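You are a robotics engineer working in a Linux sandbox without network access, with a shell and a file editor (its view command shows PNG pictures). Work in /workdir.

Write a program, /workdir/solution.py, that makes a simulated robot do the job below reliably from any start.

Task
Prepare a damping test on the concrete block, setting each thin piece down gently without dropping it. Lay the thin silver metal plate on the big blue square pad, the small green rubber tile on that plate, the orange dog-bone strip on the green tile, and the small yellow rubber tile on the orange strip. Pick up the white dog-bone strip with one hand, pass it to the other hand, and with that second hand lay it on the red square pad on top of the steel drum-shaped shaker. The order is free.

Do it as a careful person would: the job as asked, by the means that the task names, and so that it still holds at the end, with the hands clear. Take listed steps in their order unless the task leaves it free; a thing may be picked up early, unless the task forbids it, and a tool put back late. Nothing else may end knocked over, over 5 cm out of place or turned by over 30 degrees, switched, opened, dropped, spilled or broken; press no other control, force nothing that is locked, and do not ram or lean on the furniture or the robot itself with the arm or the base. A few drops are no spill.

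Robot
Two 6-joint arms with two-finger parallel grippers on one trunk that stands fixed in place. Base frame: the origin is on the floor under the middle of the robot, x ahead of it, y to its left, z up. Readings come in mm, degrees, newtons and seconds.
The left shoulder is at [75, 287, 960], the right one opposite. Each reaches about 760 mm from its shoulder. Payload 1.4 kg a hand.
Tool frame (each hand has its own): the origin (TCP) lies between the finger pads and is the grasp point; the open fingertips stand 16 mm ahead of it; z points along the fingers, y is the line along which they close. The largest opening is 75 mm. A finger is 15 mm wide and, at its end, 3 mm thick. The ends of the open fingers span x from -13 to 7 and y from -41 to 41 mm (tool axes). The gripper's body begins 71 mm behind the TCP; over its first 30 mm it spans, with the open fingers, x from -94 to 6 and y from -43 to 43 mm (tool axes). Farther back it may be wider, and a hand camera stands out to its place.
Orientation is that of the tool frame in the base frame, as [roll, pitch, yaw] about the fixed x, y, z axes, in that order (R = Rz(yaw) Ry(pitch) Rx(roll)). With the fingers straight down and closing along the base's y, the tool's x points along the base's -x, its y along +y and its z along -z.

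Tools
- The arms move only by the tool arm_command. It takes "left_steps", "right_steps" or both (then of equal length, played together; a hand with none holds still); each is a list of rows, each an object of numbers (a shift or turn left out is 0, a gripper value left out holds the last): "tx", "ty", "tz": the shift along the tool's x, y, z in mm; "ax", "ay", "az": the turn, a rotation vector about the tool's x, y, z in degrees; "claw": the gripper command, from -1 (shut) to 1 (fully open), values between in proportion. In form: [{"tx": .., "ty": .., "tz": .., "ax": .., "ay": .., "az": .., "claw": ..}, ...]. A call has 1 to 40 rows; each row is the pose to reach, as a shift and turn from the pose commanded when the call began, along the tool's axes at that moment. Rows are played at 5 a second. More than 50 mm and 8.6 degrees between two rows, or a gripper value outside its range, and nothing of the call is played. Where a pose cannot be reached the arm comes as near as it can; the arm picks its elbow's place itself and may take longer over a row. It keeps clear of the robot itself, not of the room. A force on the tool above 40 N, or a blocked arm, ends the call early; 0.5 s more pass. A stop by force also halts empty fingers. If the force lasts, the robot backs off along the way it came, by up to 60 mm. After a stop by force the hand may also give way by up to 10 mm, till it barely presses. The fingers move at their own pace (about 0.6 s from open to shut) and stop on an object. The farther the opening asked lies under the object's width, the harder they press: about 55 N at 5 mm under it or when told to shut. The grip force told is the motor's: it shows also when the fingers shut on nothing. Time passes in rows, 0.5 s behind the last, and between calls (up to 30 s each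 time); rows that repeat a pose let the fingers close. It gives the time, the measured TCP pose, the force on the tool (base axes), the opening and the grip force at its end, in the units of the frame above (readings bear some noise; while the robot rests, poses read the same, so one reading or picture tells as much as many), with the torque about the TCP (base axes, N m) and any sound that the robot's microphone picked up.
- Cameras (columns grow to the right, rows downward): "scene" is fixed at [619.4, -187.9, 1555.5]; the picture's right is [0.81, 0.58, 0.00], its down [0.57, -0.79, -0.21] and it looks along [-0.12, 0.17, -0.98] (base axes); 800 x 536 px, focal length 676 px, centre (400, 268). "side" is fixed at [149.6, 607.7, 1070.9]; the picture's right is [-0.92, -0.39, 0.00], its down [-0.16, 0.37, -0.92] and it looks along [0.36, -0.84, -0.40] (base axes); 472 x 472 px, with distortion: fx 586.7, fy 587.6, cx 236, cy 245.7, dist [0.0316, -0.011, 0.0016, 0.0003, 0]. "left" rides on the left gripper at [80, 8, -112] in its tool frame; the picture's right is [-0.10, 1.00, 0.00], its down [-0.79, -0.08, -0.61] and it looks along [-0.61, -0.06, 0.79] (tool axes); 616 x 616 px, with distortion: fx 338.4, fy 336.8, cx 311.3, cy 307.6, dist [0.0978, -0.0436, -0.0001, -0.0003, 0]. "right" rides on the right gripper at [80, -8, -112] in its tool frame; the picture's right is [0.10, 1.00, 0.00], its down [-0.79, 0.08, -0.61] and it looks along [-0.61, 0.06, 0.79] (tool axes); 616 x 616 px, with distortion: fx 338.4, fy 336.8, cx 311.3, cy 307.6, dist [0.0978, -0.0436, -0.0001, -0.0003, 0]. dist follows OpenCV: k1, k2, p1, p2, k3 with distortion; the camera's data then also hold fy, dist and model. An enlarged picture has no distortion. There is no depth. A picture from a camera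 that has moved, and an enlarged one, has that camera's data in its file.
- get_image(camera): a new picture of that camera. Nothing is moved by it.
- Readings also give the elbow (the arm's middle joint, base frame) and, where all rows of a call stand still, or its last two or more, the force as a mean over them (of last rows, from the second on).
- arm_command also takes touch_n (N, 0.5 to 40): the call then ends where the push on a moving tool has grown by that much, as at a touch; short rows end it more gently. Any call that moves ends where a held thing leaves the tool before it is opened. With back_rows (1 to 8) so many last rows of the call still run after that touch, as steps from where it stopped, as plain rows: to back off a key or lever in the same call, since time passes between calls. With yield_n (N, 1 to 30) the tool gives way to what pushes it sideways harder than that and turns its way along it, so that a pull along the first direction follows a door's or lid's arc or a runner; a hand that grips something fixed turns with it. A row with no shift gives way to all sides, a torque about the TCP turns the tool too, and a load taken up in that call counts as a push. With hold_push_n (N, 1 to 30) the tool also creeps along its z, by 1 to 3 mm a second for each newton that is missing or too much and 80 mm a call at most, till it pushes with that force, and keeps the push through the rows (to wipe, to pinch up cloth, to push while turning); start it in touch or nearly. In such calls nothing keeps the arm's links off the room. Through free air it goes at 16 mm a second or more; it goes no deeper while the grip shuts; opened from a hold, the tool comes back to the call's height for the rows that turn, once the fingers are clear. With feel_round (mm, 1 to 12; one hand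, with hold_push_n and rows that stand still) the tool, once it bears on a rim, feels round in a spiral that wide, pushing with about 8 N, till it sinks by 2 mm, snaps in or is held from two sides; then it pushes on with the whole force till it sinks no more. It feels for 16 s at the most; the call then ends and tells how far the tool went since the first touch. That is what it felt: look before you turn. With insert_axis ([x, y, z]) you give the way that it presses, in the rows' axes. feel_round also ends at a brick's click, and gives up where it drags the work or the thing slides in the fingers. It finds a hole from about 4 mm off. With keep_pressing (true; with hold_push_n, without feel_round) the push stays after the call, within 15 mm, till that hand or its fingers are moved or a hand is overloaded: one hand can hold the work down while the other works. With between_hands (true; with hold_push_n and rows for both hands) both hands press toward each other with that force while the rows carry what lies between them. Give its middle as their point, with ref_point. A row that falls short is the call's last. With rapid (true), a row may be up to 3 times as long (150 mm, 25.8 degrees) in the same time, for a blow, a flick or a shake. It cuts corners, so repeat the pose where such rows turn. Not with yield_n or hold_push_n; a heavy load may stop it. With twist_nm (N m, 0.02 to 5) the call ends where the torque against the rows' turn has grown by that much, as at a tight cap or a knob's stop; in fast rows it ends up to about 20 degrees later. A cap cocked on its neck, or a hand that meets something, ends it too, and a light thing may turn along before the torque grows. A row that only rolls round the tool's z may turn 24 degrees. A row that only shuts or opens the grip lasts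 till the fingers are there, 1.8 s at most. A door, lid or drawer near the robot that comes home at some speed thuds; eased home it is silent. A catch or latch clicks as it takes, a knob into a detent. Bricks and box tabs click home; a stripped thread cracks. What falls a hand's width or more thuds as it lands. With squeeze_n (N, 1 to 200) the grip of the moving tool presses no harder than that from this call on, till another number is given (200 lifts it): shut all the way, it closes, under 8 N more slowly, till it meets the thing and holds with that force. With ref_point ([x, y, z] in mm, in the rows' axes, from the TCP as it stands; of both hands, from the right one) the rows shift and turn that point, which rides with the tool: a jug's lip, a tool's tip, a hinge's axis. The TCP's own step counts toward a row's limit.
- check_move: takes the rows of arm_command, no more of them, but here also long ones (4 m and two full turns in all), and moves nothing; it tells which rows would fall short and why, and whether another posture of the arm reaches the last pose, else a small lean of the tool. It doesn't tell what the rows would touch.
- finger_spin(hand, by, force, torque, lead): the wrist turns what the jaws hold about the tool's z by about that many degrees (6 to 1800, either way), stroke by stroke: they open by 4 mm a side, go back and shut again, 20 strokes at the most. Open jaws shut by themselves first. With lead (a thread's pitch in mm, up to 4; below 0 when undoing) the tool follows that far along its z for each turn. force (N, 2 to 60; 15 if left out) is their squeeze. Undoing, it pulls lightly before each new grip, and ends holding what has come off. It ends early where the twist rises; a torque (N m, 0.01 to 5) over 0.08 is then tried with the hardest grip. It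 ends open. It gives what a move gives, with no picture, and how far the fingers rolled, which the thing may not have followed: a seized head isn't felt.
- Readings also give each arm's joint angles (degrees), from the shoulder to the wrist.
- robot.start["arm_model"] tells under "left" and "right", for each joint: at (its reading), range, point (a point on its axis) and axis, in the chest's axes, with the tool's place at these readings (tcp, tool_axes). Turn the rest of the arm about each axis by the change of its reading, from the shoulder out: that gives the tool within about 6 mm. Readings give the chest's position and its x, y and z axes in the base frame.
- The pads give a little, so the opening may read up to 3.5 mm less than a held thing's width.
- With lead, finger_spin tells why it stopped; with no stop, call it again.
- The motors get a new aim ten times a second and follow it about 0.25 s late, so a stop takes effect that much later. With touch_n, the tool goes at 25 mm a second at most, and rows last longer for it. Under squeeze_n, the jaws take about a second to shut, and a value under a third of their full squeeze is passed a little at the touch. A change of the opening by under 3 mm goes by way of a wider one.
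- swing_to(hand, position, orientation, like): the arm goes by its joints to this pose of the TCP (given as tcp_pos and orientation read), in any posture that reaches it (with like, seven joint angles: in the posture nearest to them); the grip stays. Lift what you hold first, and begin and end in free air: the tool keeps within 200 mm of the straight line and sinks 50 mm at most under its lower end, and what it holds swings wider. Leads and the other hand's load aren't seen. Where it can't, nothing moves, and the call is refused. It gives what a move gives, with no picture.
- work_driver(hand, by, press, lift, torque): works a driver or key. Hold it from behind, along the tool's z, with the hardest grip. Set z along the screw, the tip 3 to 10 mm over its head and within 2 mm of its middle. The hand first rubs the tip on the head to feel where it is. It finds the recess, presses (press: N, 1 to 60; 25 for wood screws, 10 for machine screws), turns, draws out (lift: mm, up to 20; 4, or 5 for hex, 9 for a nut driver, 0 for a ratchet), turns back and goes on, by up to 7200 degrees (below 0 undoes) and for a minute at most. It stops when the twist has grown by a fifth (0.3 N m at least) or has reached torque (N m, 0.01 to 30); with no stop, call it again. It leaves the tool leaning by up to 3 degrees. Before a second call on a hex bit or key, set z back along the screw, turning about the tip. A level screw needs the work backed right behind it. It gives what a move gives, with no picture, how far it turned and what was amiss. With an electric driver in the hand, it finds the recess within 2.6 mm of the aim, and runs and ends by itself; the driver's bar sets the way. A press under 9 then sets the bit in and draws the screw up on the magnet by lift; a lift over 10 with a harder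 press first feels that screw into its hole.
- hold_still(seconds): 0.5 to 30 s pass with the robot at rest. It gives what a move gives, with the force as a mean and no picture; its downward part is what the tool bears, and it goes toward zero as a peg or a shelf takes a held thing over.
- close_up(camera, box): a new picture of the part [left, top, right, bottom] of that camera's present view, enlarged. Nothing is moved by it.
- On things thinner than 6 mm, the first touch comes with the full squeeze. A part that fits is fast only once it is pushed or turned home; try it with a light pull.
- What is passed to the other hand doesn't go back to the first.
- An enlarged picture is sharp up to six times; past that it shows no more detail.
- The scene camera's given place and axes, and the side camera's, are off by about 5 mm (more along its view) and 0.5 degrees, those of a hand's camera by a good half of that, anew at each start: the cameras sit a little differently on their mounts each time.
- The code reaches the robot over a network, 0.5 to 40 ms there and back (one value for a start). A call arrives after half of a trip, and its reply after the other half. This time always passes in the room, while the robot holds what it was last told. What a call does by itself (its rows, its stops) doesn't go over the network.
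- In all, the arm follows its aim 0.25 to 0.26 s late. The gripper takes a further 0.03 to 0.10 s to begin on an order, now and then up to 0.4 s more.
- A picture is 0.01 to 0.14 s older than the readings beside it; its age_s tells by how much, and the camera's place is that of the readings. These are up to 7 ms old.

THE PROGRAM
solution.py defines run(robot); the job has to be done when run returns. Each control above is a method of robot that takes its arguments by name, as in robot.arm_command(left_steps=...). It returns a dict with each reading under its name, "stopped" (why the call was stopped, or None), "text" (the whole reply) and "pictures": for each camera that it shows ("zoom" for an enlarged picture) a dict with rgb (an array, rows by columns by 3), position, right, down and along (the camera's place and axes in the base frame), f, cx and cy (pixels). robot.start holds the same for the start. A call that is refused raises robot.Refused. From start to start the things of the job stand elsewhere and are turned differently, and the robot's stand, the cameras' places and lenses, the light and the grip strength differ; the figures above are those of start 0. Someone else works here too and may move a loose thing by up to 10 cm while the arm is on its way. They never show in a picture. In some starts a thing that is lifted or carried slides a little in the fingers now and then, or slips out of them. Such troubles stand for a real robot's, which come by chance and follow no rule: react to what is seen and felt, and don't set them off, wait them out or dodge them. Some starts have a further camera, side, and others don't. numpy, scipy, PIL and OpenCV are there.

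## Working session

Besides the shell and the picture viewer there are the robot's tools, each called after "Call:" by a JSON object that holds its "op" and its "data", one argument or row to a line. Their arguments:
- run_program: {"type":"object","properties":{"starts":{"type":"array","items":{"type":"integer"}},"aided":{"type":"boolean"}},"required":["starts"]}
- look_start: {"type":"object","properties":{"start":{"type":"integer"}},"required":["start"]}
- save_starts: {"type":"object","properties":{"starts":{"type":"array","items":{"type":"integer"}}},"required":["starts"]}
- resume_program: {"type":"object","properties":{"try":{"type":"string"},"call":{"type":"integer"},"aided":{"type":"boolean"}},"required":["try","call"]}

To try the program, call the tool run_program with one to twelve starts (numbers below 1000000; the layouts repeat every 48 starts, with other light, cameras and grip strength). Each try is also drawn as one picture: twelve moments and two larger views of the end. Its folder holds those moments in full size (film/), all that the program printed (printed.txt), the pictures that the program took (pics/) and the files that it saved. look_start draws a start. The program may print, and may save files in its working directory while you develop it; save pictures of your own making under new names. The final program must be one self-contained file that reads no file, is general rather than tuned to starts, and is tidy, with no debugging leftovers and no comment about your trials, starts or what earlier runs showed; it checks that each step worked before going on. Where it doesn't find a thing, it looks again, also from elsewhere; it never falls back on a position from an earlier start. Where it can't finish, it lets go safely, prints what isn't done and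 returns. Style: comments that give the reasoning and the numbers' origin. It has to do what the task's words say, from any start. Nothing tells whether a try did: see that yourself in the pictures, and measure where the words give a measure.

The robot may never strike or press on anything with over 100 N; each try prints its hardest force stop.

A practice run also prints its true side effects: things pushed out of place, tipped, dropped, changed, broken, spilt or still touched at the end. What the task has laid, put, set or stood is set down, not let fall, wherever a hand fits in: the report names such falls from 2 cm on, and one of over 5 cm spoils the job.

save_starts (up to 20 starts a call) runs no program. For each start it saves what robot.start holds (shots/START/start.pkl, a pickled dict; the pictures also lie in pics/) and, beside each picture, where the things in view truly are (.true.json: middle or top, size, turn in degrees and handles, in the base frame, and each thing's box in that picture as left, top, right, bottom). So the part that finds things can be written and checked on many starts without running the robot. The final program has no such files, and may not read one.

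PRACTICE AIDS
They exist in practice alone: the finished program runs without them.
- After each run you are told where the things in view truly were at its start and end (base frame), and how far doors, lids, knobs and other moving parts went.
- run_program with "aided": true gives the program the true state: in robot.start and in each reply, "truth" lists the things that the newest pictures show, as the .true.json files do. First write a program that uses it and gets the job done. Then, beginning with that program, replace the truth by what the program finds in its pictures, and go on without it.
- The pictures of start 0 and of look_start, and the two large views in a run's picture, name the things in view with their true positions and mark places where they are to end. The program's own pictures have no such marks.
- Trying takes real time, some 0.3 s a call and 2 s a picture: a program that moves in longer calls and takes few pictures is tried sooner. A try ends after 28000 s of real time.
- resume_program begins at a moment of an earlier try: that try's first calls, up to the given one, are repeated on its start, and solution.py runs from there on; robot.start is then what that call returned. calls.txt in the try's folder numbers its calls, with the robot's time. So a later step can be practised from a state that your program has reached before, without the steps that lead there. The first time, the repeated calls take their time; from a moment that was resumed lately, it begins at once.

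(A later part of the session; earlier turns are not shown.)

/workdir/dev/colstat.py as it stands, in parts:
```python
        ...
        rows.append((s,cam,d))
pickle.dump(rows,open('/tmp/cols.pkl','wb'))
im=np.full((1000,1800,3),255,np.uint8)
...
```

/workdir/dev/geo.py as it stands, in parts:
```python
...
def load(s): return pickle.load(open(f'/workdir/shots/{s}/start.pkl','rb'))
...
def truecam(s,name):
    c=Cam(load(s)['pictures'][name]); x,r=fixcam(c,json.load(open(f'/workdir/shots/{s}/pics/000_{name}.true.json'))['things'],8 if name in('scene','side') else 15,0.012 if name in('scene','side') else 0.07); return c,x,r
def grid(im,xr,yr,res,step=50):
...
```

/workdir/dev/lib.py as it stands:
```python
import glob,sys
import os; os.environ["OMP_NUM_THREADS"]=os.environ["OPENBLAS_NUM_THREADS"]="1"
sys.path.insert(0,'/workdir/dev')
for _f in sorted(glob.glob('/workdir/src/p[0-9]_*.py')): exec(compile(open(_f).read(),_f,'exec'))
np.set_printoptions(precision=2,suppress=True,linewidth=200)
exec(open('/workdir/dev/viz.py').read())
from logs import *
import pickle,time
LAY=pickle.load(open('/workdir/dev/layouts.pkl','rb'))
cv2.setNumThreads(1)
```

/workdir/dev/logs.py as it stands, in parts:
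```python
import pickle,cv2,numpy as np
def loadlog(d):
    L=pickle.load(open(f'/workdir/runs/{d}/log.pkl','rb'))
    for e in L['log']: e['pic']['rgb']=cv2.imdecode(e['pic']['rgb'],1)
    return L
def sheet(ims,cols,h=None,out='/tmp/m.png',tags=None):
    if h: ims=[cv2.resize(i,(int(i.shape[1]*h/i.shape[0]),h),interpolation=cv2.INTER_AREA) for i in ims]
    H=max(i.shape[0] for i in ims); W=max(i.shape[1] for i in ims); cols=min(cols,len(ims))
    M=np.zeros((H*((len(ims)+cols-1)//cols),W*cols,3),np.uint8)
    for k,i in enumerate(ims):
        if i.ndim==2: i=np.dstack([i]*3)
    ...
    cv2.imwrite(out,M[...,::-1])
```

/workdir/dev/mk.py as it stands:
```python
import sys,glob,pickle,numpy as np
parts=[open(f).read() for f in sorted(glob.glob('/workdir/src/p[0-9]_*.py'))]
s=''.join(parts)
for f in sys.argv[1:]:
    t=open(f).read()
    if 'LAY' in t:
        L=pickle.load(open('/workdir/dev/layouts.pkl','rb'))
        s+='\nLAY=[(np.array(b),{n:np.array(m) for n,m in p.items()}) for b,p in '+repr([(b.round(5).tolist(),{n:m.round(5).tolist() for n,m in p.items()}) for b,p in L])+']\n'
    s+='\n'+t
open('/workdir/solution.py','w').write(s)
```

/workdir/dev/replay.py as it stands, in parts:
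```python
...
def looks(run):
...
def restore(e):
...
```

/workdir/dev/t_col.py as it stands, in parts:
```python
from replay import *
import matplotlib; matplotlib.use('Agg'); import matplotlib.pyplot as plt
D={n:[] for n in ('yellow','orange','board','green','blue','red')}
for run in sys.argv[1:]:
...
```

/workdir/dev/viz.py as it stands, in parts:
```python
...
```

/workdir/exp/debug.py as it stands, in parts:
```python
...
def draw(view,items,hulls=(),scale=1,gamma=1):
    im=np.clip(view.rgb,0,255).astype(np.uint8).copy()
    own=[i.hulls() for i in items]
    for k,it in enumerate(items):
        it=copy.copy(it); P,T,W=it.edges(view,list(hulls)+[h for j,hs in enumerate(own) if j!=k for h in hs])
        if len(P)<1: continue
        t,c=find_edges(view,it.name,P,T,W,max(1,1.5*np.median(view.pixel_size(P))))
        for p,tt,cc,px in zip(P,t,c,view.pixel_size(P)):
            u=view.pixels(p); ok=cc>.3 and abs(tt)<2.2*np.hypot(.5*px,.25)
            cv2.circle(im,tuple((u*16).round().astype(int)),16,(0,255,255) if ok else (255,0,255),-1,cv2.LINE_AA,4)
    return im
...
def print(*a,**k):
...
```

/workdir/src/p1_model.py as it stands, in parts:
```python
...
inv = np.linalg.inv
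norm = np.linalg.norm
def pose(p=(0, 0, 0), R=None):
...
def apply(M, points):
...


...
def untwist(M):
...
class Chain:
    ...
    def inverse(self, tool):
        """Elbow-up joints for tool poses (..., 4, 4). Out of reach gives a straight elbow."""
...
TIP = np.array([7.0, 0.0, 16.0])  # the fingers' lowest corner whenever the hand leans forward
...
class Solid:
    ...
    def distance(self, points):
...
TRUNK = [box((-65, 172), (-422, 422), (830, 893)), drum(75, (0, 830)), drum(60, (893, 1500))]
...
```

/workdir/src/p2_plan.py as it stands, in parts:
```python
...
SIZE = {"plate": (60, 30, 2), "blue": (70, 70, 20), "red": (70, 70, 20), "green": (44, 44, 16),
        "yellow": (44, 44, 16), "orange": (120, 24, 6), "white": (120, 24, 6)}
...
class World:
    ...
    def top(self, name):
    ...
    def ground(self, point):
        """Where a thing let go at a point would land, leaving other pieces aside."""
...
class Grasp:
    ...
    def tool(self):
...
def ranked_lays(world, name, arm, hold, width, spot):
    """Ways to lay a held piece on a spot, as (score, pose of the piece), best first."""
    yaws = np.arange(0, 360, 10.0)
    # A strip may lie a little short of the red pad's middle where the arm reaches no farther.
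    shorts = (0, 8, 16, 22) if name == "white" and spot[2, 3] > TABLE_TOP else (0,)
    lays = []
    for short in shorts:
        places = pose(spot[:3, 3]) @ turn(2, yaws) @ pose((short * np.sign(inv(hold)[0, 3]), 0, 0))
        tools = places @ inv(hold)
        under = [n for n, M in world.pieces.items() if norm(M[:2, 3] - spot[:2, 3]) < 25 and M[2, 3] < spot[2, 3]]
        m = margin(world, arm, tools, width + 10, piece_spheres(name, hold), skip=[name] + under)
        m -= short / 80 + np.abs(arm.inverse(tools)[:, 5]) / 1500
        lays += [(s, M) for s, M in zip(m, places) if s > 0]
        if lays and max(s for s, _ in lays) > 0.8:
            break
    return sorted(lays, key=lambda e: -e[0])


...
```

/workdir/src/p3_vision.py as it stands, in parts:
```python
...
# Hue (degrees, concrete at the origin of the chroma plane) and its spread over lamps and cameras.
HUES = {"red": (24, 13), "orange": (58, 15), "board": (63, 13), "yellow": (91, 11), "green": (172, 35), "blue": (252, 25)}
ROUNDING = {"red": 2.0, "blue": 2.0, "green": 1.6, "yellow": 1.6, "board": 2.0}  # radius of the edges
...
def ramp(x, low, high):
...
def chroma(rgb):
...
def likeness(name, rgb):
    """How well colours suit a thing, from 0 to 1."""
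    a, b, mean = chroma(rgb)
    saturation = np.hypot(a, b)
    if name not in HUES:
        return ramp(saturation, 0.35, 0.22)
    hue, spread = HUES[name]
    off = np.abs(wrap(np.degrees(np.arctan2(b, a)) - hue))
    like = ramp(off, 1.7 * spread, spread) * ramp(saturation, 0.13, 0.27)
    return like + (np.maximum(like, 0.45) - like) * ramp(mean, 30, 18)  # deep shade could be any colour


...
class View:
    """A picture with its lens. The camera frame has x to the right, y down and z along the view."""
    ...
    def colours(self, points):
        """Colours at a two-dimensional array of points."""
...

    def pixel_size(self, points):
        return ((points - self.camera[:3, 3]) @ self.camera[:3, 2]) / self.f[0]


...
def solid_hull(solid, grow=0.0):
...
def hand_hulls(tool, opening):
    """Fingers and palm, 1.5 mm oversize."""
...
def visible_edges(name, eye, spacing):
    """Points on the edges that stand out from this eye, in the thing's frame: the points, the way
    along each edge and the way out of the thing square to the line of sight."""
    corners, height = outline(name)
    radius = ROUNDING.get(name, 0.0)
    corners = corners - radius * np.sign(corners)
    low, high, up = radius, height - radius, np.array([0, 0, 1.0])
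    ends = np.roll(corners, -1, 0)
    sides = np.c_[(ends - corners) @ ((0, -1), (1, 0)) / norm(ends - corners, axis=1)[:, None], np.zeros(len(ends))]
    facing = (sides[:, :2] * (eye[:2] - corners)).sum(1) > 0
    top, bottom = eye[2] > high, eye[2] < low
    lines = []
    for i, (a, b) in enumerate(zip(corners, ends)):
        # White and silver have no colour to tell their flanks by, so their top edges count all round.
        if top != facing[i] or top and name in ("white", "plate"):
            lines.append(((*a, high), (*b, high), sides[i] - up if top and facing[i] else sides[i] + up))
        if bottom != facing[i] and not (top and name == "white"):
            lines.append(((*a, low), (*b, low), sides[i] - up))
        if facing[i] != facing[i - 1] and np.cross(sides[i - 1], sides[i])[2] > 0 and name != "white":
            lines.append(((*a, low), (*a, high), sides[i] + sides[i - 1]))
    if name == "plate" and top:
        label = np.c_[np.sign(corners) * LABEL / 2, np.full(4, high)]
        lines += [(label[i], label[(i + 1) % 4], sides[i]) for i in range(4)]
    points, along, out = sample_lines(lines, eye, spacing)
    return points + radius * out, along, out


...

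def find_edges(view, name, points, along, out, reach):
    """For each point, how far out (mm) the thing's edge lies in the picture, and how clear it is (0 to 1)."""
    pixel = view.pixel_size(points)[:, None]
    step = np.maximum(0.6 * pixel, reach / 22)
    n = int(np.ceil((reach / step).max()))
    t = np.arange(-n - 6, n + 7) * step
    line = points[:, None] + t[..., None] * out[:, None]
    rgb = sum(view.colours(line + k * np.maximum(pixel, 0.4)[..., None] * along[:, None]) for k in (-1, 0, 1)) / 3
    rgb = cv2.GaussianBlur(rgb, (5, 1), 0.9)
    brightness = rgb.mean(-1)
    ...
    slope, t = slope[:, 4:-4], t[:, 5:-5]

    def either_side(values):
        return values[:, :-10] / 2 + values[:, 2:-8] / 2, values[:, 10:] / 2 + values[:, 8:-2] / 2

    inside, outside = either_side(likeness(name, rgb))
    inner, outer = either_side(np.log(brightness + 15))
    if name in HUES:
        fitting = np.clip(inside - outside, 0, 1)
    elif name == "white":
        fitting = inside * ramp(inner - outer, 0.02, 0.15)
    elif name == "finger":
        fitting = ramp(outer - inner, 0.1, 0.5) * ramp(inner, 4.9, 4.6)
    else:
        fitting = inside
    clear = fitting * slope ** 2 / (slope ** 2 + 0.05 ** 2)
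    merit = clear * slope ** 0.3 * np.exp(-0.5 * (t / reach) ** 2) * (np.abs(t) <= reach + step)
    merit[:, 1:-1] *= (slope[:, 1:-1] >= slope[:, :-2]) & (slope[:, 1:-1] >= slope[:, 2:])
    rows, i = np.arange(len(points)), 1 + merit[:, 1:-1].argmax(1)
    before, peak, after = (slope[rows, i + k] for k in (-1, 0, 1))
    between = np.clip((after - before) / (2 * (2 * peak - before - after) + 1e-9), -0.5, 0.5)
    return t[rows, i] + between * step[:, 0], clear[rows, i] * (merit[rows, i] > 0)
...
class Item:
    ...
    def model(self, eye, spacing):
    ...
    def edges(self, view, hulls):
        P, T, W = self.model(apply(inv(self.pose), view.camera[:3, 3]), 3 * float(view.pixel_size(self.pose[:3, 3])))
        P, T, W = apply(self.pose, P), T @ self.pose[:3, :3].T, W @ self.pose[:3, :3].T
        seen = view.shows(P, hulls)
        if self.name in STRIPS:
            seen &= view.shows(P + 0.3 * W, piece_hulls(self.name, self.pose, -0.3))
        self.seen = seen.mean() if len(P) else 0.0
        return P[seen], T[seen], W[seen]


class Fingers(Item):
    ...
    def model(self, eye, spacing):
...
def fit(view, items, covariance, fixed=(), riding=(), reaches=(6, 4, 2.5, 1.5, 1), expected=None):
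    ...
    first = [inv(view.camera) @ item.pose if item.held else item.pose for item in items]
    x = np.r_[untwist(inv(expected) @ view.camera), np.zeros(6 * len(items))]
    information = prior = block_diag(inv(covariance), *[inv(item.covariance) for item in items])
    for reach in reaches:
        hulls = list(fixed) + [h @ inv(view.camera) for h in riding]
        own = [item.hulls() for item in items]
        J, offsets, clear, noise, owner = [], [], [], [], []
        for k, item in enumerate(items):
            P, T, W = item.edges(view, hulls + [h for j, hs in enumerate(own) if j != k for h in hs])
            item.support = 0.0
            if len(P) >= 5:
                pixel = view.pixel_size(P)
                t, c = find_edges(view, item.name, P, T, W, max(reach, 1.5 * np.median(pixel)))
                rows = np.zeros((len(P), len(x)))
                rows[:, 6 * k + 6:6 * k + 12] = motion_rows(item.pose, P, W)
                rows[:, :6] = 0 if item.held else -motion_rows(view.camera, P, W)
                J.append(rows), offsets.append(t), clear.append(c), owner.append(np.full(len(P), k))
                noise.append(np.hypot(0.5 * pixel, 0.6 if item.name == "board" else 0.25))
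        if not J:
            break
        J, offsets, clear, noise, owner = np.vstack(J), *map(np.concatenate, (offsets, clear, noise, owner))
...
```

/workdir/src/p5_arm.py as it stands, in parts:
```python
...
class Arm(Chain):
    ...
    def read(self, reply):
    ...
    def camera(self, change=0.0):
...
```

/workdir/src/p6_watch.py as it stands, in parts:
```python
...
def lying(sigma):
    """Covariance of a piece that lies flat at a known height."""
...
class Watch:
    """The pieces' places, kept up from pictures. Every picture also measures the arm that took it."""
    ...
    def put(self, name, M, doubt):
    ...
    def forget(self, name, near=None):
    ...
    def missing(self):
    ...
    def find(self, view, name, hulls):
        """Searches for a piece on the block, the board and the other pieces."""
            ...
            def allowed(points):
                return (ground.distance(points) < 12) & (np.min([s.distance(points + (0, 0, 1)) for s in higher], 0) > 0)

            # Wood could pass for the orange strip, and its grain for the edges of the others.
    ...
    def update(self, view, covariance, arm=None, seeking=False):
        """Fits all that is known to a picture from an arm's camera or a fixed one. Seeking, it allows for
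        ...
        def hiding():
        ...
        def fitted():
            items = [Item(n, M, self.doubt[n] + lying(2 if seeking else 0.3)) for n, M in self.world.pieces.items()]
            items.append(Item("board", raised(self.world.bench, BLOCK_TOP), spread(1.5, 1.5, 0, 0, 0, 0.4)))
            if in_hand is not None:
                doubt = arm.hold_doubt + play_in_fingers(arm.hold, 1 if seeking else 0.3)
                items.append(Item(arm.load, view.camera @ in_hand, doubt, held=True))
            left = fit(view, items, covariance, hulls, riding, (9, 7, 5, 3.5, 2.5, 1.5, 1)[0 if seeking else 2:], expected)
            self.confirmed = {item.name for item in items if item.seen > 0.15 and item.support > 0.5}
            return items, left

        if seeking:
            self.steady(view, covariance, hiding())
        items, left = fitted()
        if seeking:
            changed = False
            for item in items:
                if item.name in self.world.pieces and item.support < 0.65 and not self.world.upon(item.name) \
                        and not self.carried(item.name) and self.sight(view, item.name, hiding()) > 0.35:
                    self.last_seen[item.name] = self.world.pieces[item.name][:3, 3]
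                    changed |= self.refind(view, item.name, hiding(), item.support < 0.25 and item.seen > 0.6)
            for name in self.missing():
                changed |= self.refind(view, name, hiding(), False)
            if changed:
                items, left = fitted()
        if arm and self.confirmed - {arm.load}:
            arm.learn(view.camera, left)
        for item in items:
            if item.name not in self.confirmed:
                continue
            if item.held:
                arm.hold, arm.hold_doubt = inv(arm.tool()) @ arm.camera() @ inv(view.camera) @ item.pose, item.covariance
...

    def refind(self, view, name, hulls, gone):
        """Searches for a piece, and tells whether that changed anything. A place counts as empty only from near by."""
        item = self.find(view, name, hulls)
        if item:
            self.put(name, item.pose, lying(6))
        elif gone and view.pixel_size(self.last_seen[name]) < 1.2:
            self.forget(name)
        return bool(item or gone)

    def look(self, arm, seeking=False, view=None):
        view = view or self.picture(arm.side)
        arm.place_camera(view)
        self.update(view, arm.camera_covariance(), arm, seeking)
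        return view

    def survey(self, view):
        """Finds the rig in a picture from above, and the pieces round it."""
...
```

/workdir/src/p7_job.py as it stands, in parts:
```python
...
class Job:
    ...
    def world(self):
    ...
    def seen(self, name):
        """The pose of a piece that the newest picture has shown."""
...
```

View /tmp/m.png

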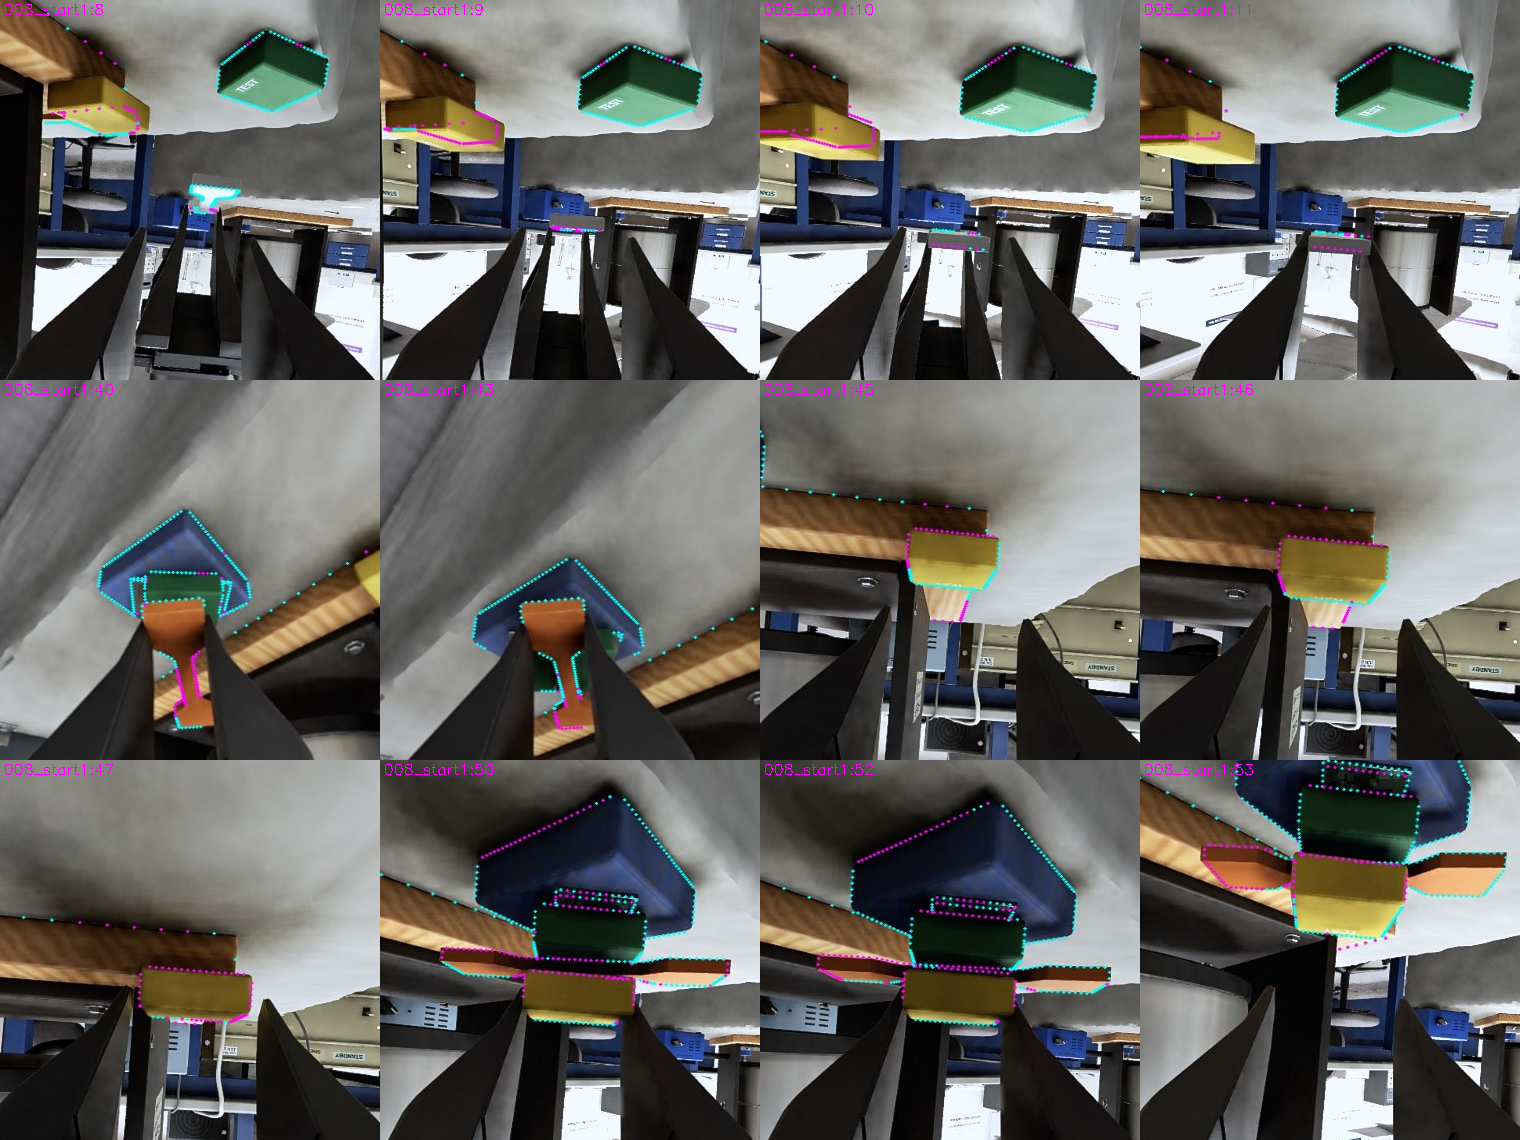

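```bash
cd /workdir/dev; python3 - <<'EOF'
s=open('t_col.py').read()
s=s.replace("import matplotlib; matplotlib.use('Agg'); import matplotlib.pyplot as plt\n","")
s=s[:s.index('fig,ax')]+'''
im=np.full((520,1560,3),255,np.uint8)
def sc(k,x,y,xr,yr,c):
    for a,b in zip(x,y):
        u=int(k*520+10+500*(a-xr[0])/(xr[1]-xr[0])); v=int(510-500*(b-yr[0])/(yr[1]-yr[0]))
        if k*520<u<k*520+520: cv2.circle(im,(u,v),1,c,-1)
for k,xr,yr,xs,ys in((0,(20,120),(0,1.6),10,.2),(1,(20,120),(0,255),10,32),(2,(0,360),(0,255),30,32)):
    for x in np.arange(xr[0],xr[1],xs): u=int(k*520+10+500*(x-xr[0])/(xr[1]-xr[0])); cv2.line(im,(u,0),(u,520),(225,225,225)); cv2.putText(im,f'{x:g}',(u,518),0,.4,(0,0,0))
    for y in np.arange(yr[0],yr[1],ys): v=int(510-500*(y-yr[0])/(yr[1]-yr[0])); cv2.line(im,(k*520,v),(k*520+520,v),(225,225,225)); cv2.putText(im,f'{y:.3g}',(k*520,v),0,.4,(0,0,0))
for n,c in zip(D,[(0,190,200),(0,0,255),(0,0,0),(0,160,0),(255,0,0),(200,0,200)]):
    if not D[n]: continue
    X=np.vstack(D[n]); X=X[np.random.permutation(len(X))[:2500]]
    a,b,m=chroma(X); h=np.degrees(np.arctan2(b,a))%360; s=np.hypot(a,b)
    if n in('yellow','orange','board'): sc(0,h,s,(20,120),(0,1.6),c); sc(1,h,m,(20,120),(0,255),c)
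    else: sc(2,h,m,(0,360),(0,255),c)
cv2.imwrite('/tmp/m.png',im)
'''
open('t_col.py','w').write(s)
EOF
python3 t_col.py 008_start1 008_start3
```

```text
(no output)
```

View /tmp/m.png

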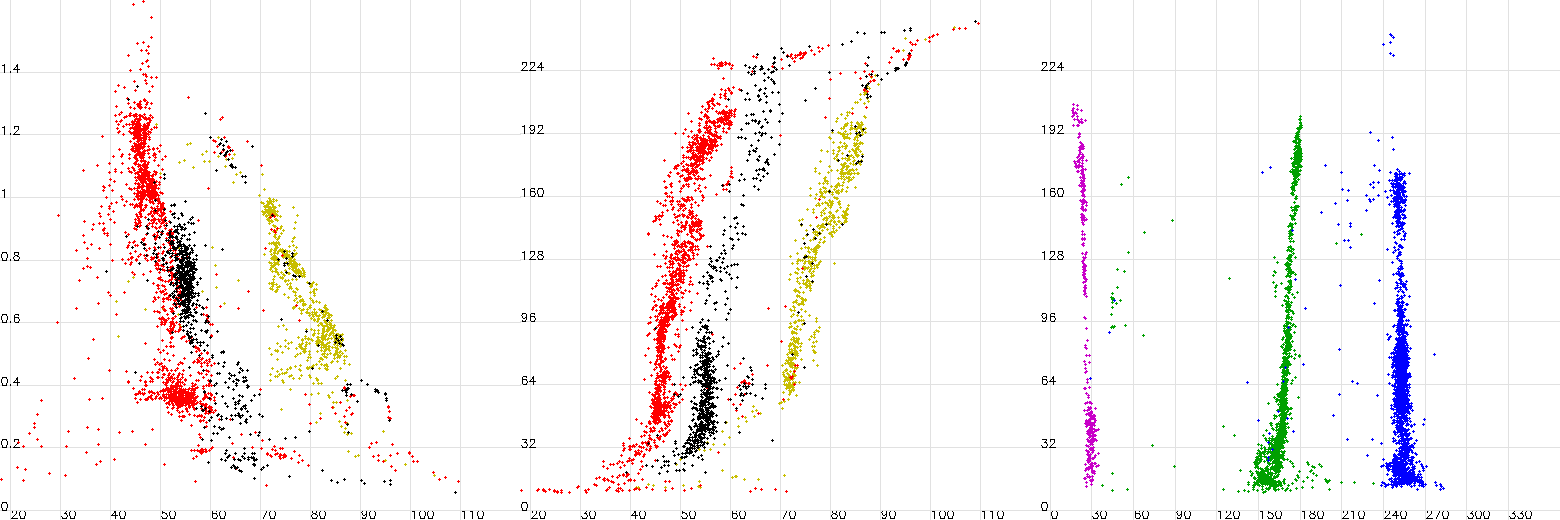

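```bash
cd /workdir/dev; cat > t_col2.py <<'EOF'
from lib import *
import geo
D={n:[] for n in ('yellow','orange','board','red')}
for s in range(60):
    st=geo.load(s)
    class R: start=st
    arms=[Arm(R,k) for k in('left','right')]; w=Watch(R,arms); upd=w.update
    def u(v,cov,arm=None,*a,**k):
        items=upd(v,cov,arm,*a,**k)
        hulls=[solid_hull(x,1) for x in w.world.rig+TRUNK]+[h for x in arms if x is not arm for h in x.hulls()]+(hand_hulls(arm.tool(),arm.opening) if arm else [])
        for it in items:
            if it.name in D and it.seen>.1 and it.support>.5:
                P,T,W=it.edges(v,hulls+[h for j in items if j is not it for h in j.hulls()])
                if it.name=='orange': k_=np.abs(apply(inv(it.pose),P)[:,0])>38; P,W=P[k_],W[k_]
                if len(P)<5: continue
                c=v.colours((P-W*6)[None])[0]; D[it.name].append(np.c_[c,np.full(len(c),s*3+(0 if arm is None else 1+(arm.side=='right')))])
    w.update=u
    if not w.survey(View(st['pictures']['scene'],w.gains['scene'])): continue
    for a in arms: w.look(a,True,View(st['pictures'][a.side],w.gains[a.side]))
pickle.dump({n:np.vstack(v) for n,v in D.items()},open('/tmp/cols.pkl','wb'))
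EOF
time python3 t_col2.py
cat > t_col3.py <<'EOF'
from lib import *
D=pickle.load(open('/tmp/cols.pkl','rb'))
im=np.full((520,1560,3),255,np.uint8)
def sc(k,x,y,xr,yr,c):
    for a,b in zip(x,y):
        u=int(k*520+10+500*(a-xr[0])/(xr[1]-xr[0])); v=int(510-500*(b-yr[0])/(yr[1]-yr[0]))
        if k*520<u<k*520+520: cv2.circle(im,(u,v),1,c,-1)
for k,xr,yr,xs,ys in((0,(0,120),(0,255),10,32),(1,(0,120),(0,255),10,32),(2,(0,120),(0,1.6),10,.2)):
    for x in np.arange(xr[0],xr[1],xs): u=int(k*520+10+500*(x-xr[0])/(xr[1]-xr[0])); cv2.line(im,(u,0),(u,520),(225,225,225)); cv2.putText(im,f'{x:g}',(u,518),0,.4,(0,0,0))
    for y in np.arange(yr[0],yr[1],ys): v=int(510-500*(y-yr[0])/(yr[1]-yr[0])); cv2.line(im,(k*520,v),(k*520+520,v),(225,225,225)); cv2.putText(im,f'{y:.3g}',(k*520,v),0,.4,(0,0,0))
for n,c in zip(D,[(0,190,200),(0,0,255),(0,0,0),(200,0,200)]):
    X=D[n][:,:3]; X=X[np.random.permutation(len(X))[:2500]]
    a,b,m=chroma(X); h=np.degrees(np.arctan2(b,a))%360; s=np.hypot(a,b)
    sc(0,h,m,(0,120),(0,255),c)
    h2=h-(h/70)*np.interp(m,[60,150,200,225,240],[0,5,11,17,30])
    sc(1,h2,m,(0,120),(0,255),c); sc(2,h2,s,(0,120),(0,1.6),c)
cv2.imwrite('/tmp/m.png',im)
EOF
python3 t_col3.py
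```

```text
Still running in the background as job /tmp/bash_jobs.1000/418db1ca3e33 (pid 3588).
```

View /tmp/m.png

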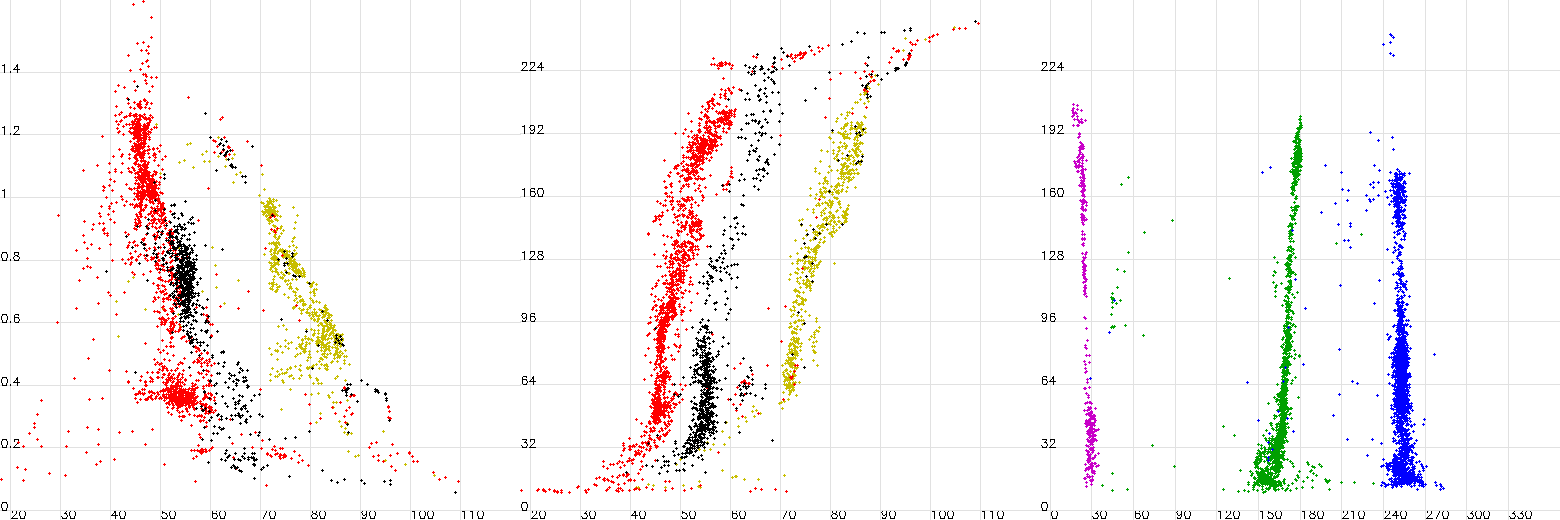

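View /tmp/m.png

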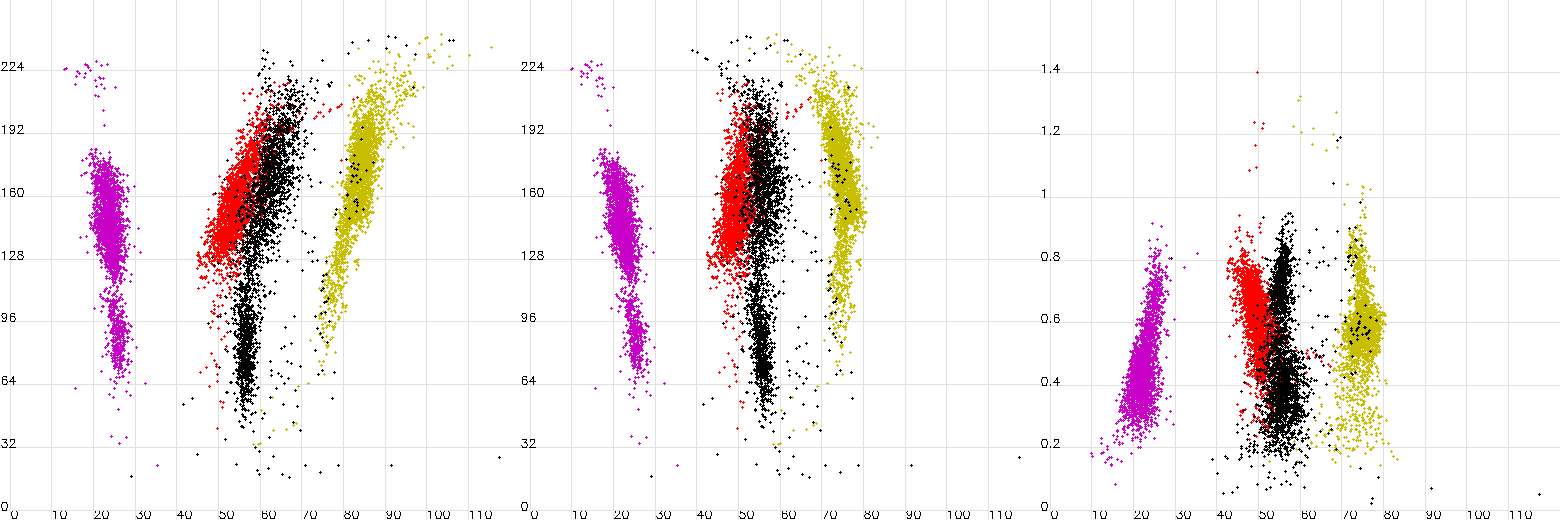

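```bash
cat /tmp/bash_jobs.1000/418db1ca3e33/stderr
```

```text
real	9m50.619s
user	9m30.966s
sys	0m9.789s
```

```bash
cd /workdir; python3 - <<'EOF'
p='src/p3_vision.py'; s=open(p).read()
s=s.replace('''"orange": (58, 15), "board": (63, 13), "yellow": (91, 11),''','''"orange": (48, 11), "board": (55, 10), "yellow": (76, 9),''')
s=s.replace('''    hue, spread = HUES[name]
''','''    hue, spread = HUES[name]
    if 30 < hue < 120:
        hue = hue + np.interp(mean, (80, 200, 240), (0, 9, 25))  # in strong light the red channel runs out first
''')
s=s.replace('''    top, bottom = eye[2] > high, eye[2] < low
''','''    top, bottom = eye[2] > high, eye[2] < low
    # The grey flanks of the white strip stand out from the concrete only close up and from the side.
    flanks = name != "white" or spacing < 3 and eye[2] < 0.6 * norm(eye[:2])
''')
s=s.replace('''if bottom != facing[i] and not (top and name == "white"):''','''if bottom != facing[i] and flanks:''')
s=s.replace('''[2] > 0 and name != "white":''','''[2] > 0 and flanks:''')
s=s.replace('''def find_edges(view, name, points, along, out, reach):
    """For each point, how far out (mm) the thing's edge lies in the picture, and how clear it is (0 to 1)."""''','''def find_edges(view, name, points, along, out, lit, reach):
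    """For each point, how far out (mm) the thing's edge lies in the picture, and how clear it is (0 to 1).
    `lit` marks the edges of a top face that is in sight."""''')
s=s.replace('''        fitting = np.clip(inside - outside, 0, 1)
    elif name == "white":
        fitting = inside * ramp(inner - outer, 0.02, 0.15)
''','''        fitting = np.clip(inside - outside, 0, 1)
        if name == "orange":  # wood has nearly its hue, but is less red
            fitting = np.maximum(fitting, 0.6 * inside * ramp(np.subtract(*either_side(chroma(rgb)[0])), 0.03, 0.1))
    elif name == "white":
        fitting = inside * np.where(lit[:, None], ramp(inner - outer, 0.02, 0.15), 0.7)
''')
s=s.replace('''        P, T, W = self.model(apply(inv(self.pose), view.camera[:3, 3]), 3 * float(view.pixel_size(self.pose[:3, 3])))
''','''        eye = apply(inv(self.pose), view.camera[:3, 3])
        P, T, W = self.model(eye, 3 * float(view.pixel_size(self.pose[:3, 3])))
        lit = (P[:, 2] > P[:, 2].max(initial=0) - 0.01) & (eye[2] - P[:, 2] > 0.07 * norm(eye))
''')
s=s.replace('''        self.seen = seen.mean() if len(P) else 0.0
        return P[seen], T[seen], W[seen]
''','''        if self.name in SIZE and len(P):
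            seen &= view.colours(P[None])[0].mean(-1) > 20  # nothing can be told in deep shade
        self.seen = seen.mean() if len(P) else 0.0
        return P[seen], T[seen], W[seen], lit[seen]
''')
s=s.replace("P, T, W = item.edges(view, hulls +","P, T, W, lit = item.edges(view, hulls +")
s=s.replace("find_edges(view, item.name, P, T, W, max(","find_edges(view, item.name, P, T, W, lit, max(")
s=s.replace('''    def pixel_size(self, points):''','''    def overlooks(self, points):
        """Whether points are seen from at least 20 degrees above, so that a shape can be told from its top."""
        sight = self.camera[:3, 3] - points
        return sight[..., 2] > 0.34 * norm(sight, axis=-1)

    def pixel_size(self, points):''')
open(p,'w').write(s)

p='src/p6_watch.py'; s=open(p).read()
s=s.replace('''                return (ground.distance(points) < 12) & (np.min([s.distance(points + (0, 0, 1)) for s in higher], 0) > 0)
''','''                free = np.min([s.distance(points + (0, 0, 1)) for s in higher], 0) > 0
                return free & (ground.distance(points) < 12) & view.overlooks(points)
''')
s=s.replace('''                    self.last_seen[item.name] = self.world.pieces[item.name][:3, 3]
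                    changed |= self.refind(view, item.name, hiding(), item.support < 0.25 and item.seen > 0.6)
            for name in self.missing():
                changed |= self.refind(view, name, hiding(), False)
''','''                    changed |= self.refind(view, item, hiding())
            for name in self.missing():
                found = self.find(view, name, hiding())
                if found:
                    self.put(name, found.pose, lying(6))
                    changed = True
''')
s=s.replace(s[s.index('    def refind('):s.index('    def look(')],'''    def refind(self, view, item, hulls):
        """Searches for a piece that does not fit its place, and tells whether that changed anything."""
        place = self.last_seen[item.name] = self.world.pieces[item.name][:3, 3]
        if not view.overlooks(place):
            return False
        found = self.find(view, item.name, hulls)
        if found and found.support > item.support + 0.15:
            self.put(item.name, found.pose, lying(6))
        elif item.support < 0.25 and item.seen > 0.6 and view.pixel_size(place) < 1.2:
            self.forget(item.name)  # a place counts as empty only from near by
        else:
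            return False
        return True

''')
s=s.replace("item.seen > 0.15 and item.support > 0.5}","item.seen > 0.15 and item.support > 0.45}")
open(p,'w').write(s)
for p in('exp/debug.py','dev/viz.py'):
    s=open(p).read().replace("P,T,W=it.edges(","P,T,W,lit=it.edges(").replace("find_edges(view,it.name,P,T,W,","find_edges(view,it.name,P,T,W,lit,"); open(p,'w').write(s)
EOF
cat > dev/rp.py <<'EOF'
from replay import *
# usage: rp.py COLS HEIGHT CROP run:n,n,a-b ...
ims=[];tags=[]
for a in sys.argv[4:]:
    r,ns=a.split(':'); E=looks(r)
    for n in ns.split(','):
      for k in (range(int(n.split('-')[0]),int(n.split('-')[1])+1) if '-' in n else [int(n)]):
        if k not in E: continue
        e=E[k]; w,arm,v=restore(e); before=arm.tool(); P0=dict(w.world.pieces); h0=arm.hold if arm.load else None; t0=time.time()
        items=w.update(v,e['cov'],arm,e['seeking'])
        s=f'{r}:{k}{"S" if e["seeking"] else " "} '+' '.join(f'{"*" if i.held else ""}{i.name[:2]}{i.support:.1f}/{i.seen:.1f}' for i in items if i.seen>.1)+f' d{untwist(inv(before@pose(TIP))@arm.tool()@pose(TIP)).round(1)}'
        for n,M in w.world.pieces.items():
            d=untwist(inv(P0[n])@M) if n in P0 else None
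            if d is None or norm(d)>2.5: s+=f' {n[:2]}->{M[:3,3].round(1)}'+('' if d is None else f'{d.round(1)}')
        s+=''.join(f' LOST {n}' for n in P0 if n not in w.world.pieces)
        if h0 is not None: s+=f' dhold{untwist(inv(h0)@arm.hold).round(1)}'
        print(s,'%.1fs'%(time.time()-t0))
        im=draw(v,items,[solid_hull(s,1) for s in w.world.rig]+[h for o in w.arms if o is not arm for h in o.hulls()]+hand_hulls(arm.tool(),arm.opening))
        if sys.argv[3]=='1': im=im[30:410,118:498]
        if sys.argv[3]=='2': im=im[160:360,208:408]
        ims.append(im); tags.append(f'{r}:{k}')
sheet(ims,int(sys.argv[1]),int(sys.argv[2]),tags=tags)
EOF
cd dev; python3 rp.py 4 380 1 008_start1:6,8,12,15,40,43,45,46,47,50,52,53
```

```text
008_start1:6  ye1.0/0.4 bo1.0/0.1 *wh0.9/0.7 d[ 1.5  0.2  0.2 -0.1  0.2  0. ] dhold[-3.3  0.4  0.7 -0.2 -1.6  0.4] 0.3s
008_start1:8S gr1.0/0.7 ye0.7/1.0 or0.8/0.1 wh0.9/0.8 d[ 5.4 -9.6 -1.   0.5  0.9 -0.5] wh->[426.3 117.3 624. ][ 6.3 -0.9 -1.2 -0.9  1.8  0.6] 1.0s
008_start1:12S re1.0/0.7 *wh0.8/0.6 d[-1.7  7.5 -4.8 -0.6 -0.4 -0.1] dhold[ 0.5  0.4  1.2  0.7 -0.5 -0.5] 0.8s
008_start1:15  re0.9/0.6 *wh1.0/0.6 d[-0.4 -0.  -0.1 -0.  -0.1  0. ] dhold[ 0.3  0.   0.1 -0.   0.2 -0. ] 0.4s
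008_start1:40S bl1.0/0.7 pl0.9/0.3 gr0.8/0.5 bo0.7/0.3 *or0.9/0.7 d[ 1.   1.7  0.8 -0.2  0.1 -0.2] dhold[-0.6  0.1 -0.4  0.1  0.5 -0.2] 1.3s
008_start1:43  bl1.0/0.6 bo0.8/0.1 *or0.9/0.7 d[ 0.2 -0.7 -0.   0.  -0.   0.1] dhold[ 0.3  0.   0.2 -0.1 -0.  -0.1] 0.4s
008_start1:45S bl1.0/0.2 pl0.8/0.1 gr1.0/0.3 or1.0/0.1 ye1.0/1.0 bo0.6/0.3 d[ 2.1  1.4  2.8 -0.1 -0.1 -0.4] 0.8s
008_start1:46  bl1.0/0.2 ye1.0/0.9 bo0.5/0.3 d[ 1.1  2.2 -1.1 -0.1 -0.  -0.2] 0.4s
008_start1:47  bl1.0/0.2 ye0.8/0.9 bo0.5/0.2 d[-0.  -0.6  0.6  0.1 -0.   0. ] 0.4s
008_start1:50  bl1.0/0.5 gr1.0/0.3 or0.9/0.7 bo1.0/0.1 *ye0.9/0.7 d[ 0.  -1.6  0.9 -0.  -0.2  0. ] dhold[-0.2  0.8 -1.2 -0.6  0.5 -0.3] 0.3s
008_start1:52  bl1.0/0.5 gr1.0/0.3 or0.8/0.7 *ye0.9/0.5 d[-0.5 -0.9 -0.2 -0.  -0.1  0.1] dhold[-0.1  1.  -1.2 -0.4  0.6 -0.1] 0.3s
008_start1:53S bl0.9/0.4 pl0.8/0.3 gr1.0/0.3 or0.9/0.7 ye0.9/1.0 bo0.6/0.2 d[-0.5  0.8  0.4 -0.2 -0.1 -0.1] pl->[411.6 -30.2 570. ][ 2.7  0.6  0.  -0.  -0.   0.4] 0.9s
```

View /tmp/m.png

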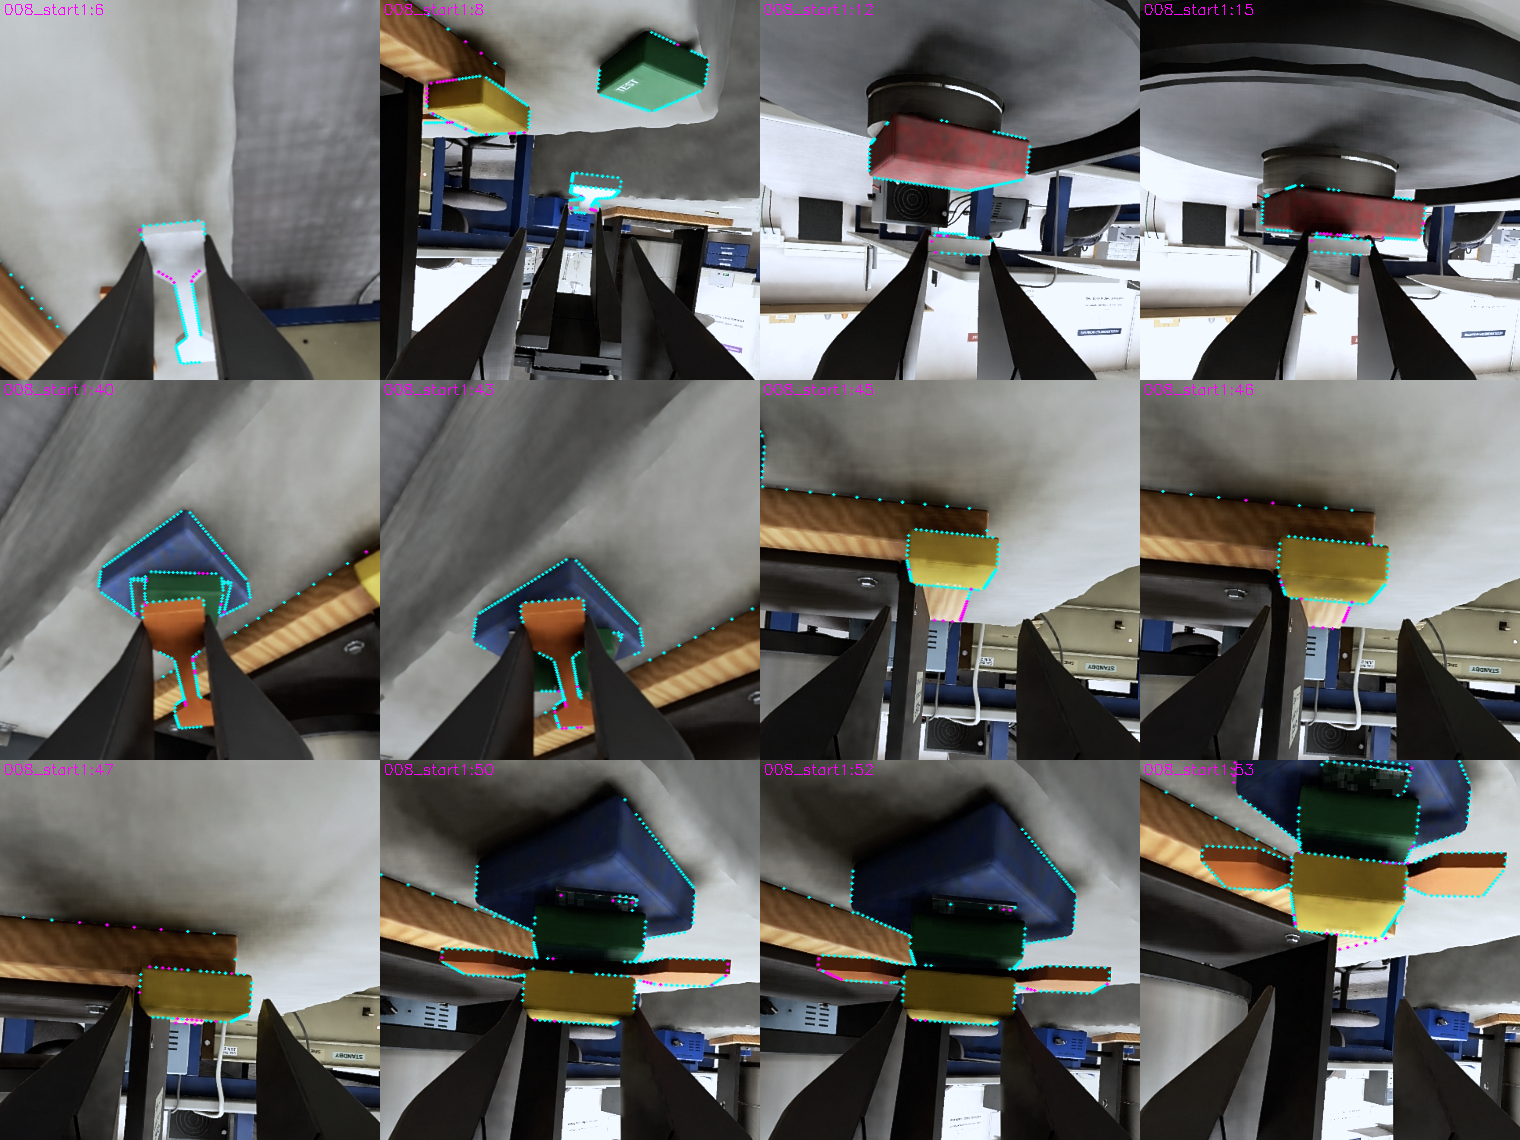

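```bash
cd /workdir; python3 - <<'EOF'
p='src/p2_plan.py'; s=open(p).read()
s=s.replace('''        m -= short / 80 + np.abs(arm.inverse(tools)[:, 5]) / 1500
''','''        m -= short / 80 + np.abs(arm.inverse(tools)[:, 5]) / 1500
        if name == "yellow":  # a camera that looks along the strip tells best whether the tile is over its neck
            m *= 1 - 0.25 * np.abs(tools[:, :3, 1] @ spot[:3, 0])
''')
open(p,'w').write(s)
EOF
python3 dev/mk.py exp/debug.py; python3 -c "import solution"
```

```text
(no output)
```

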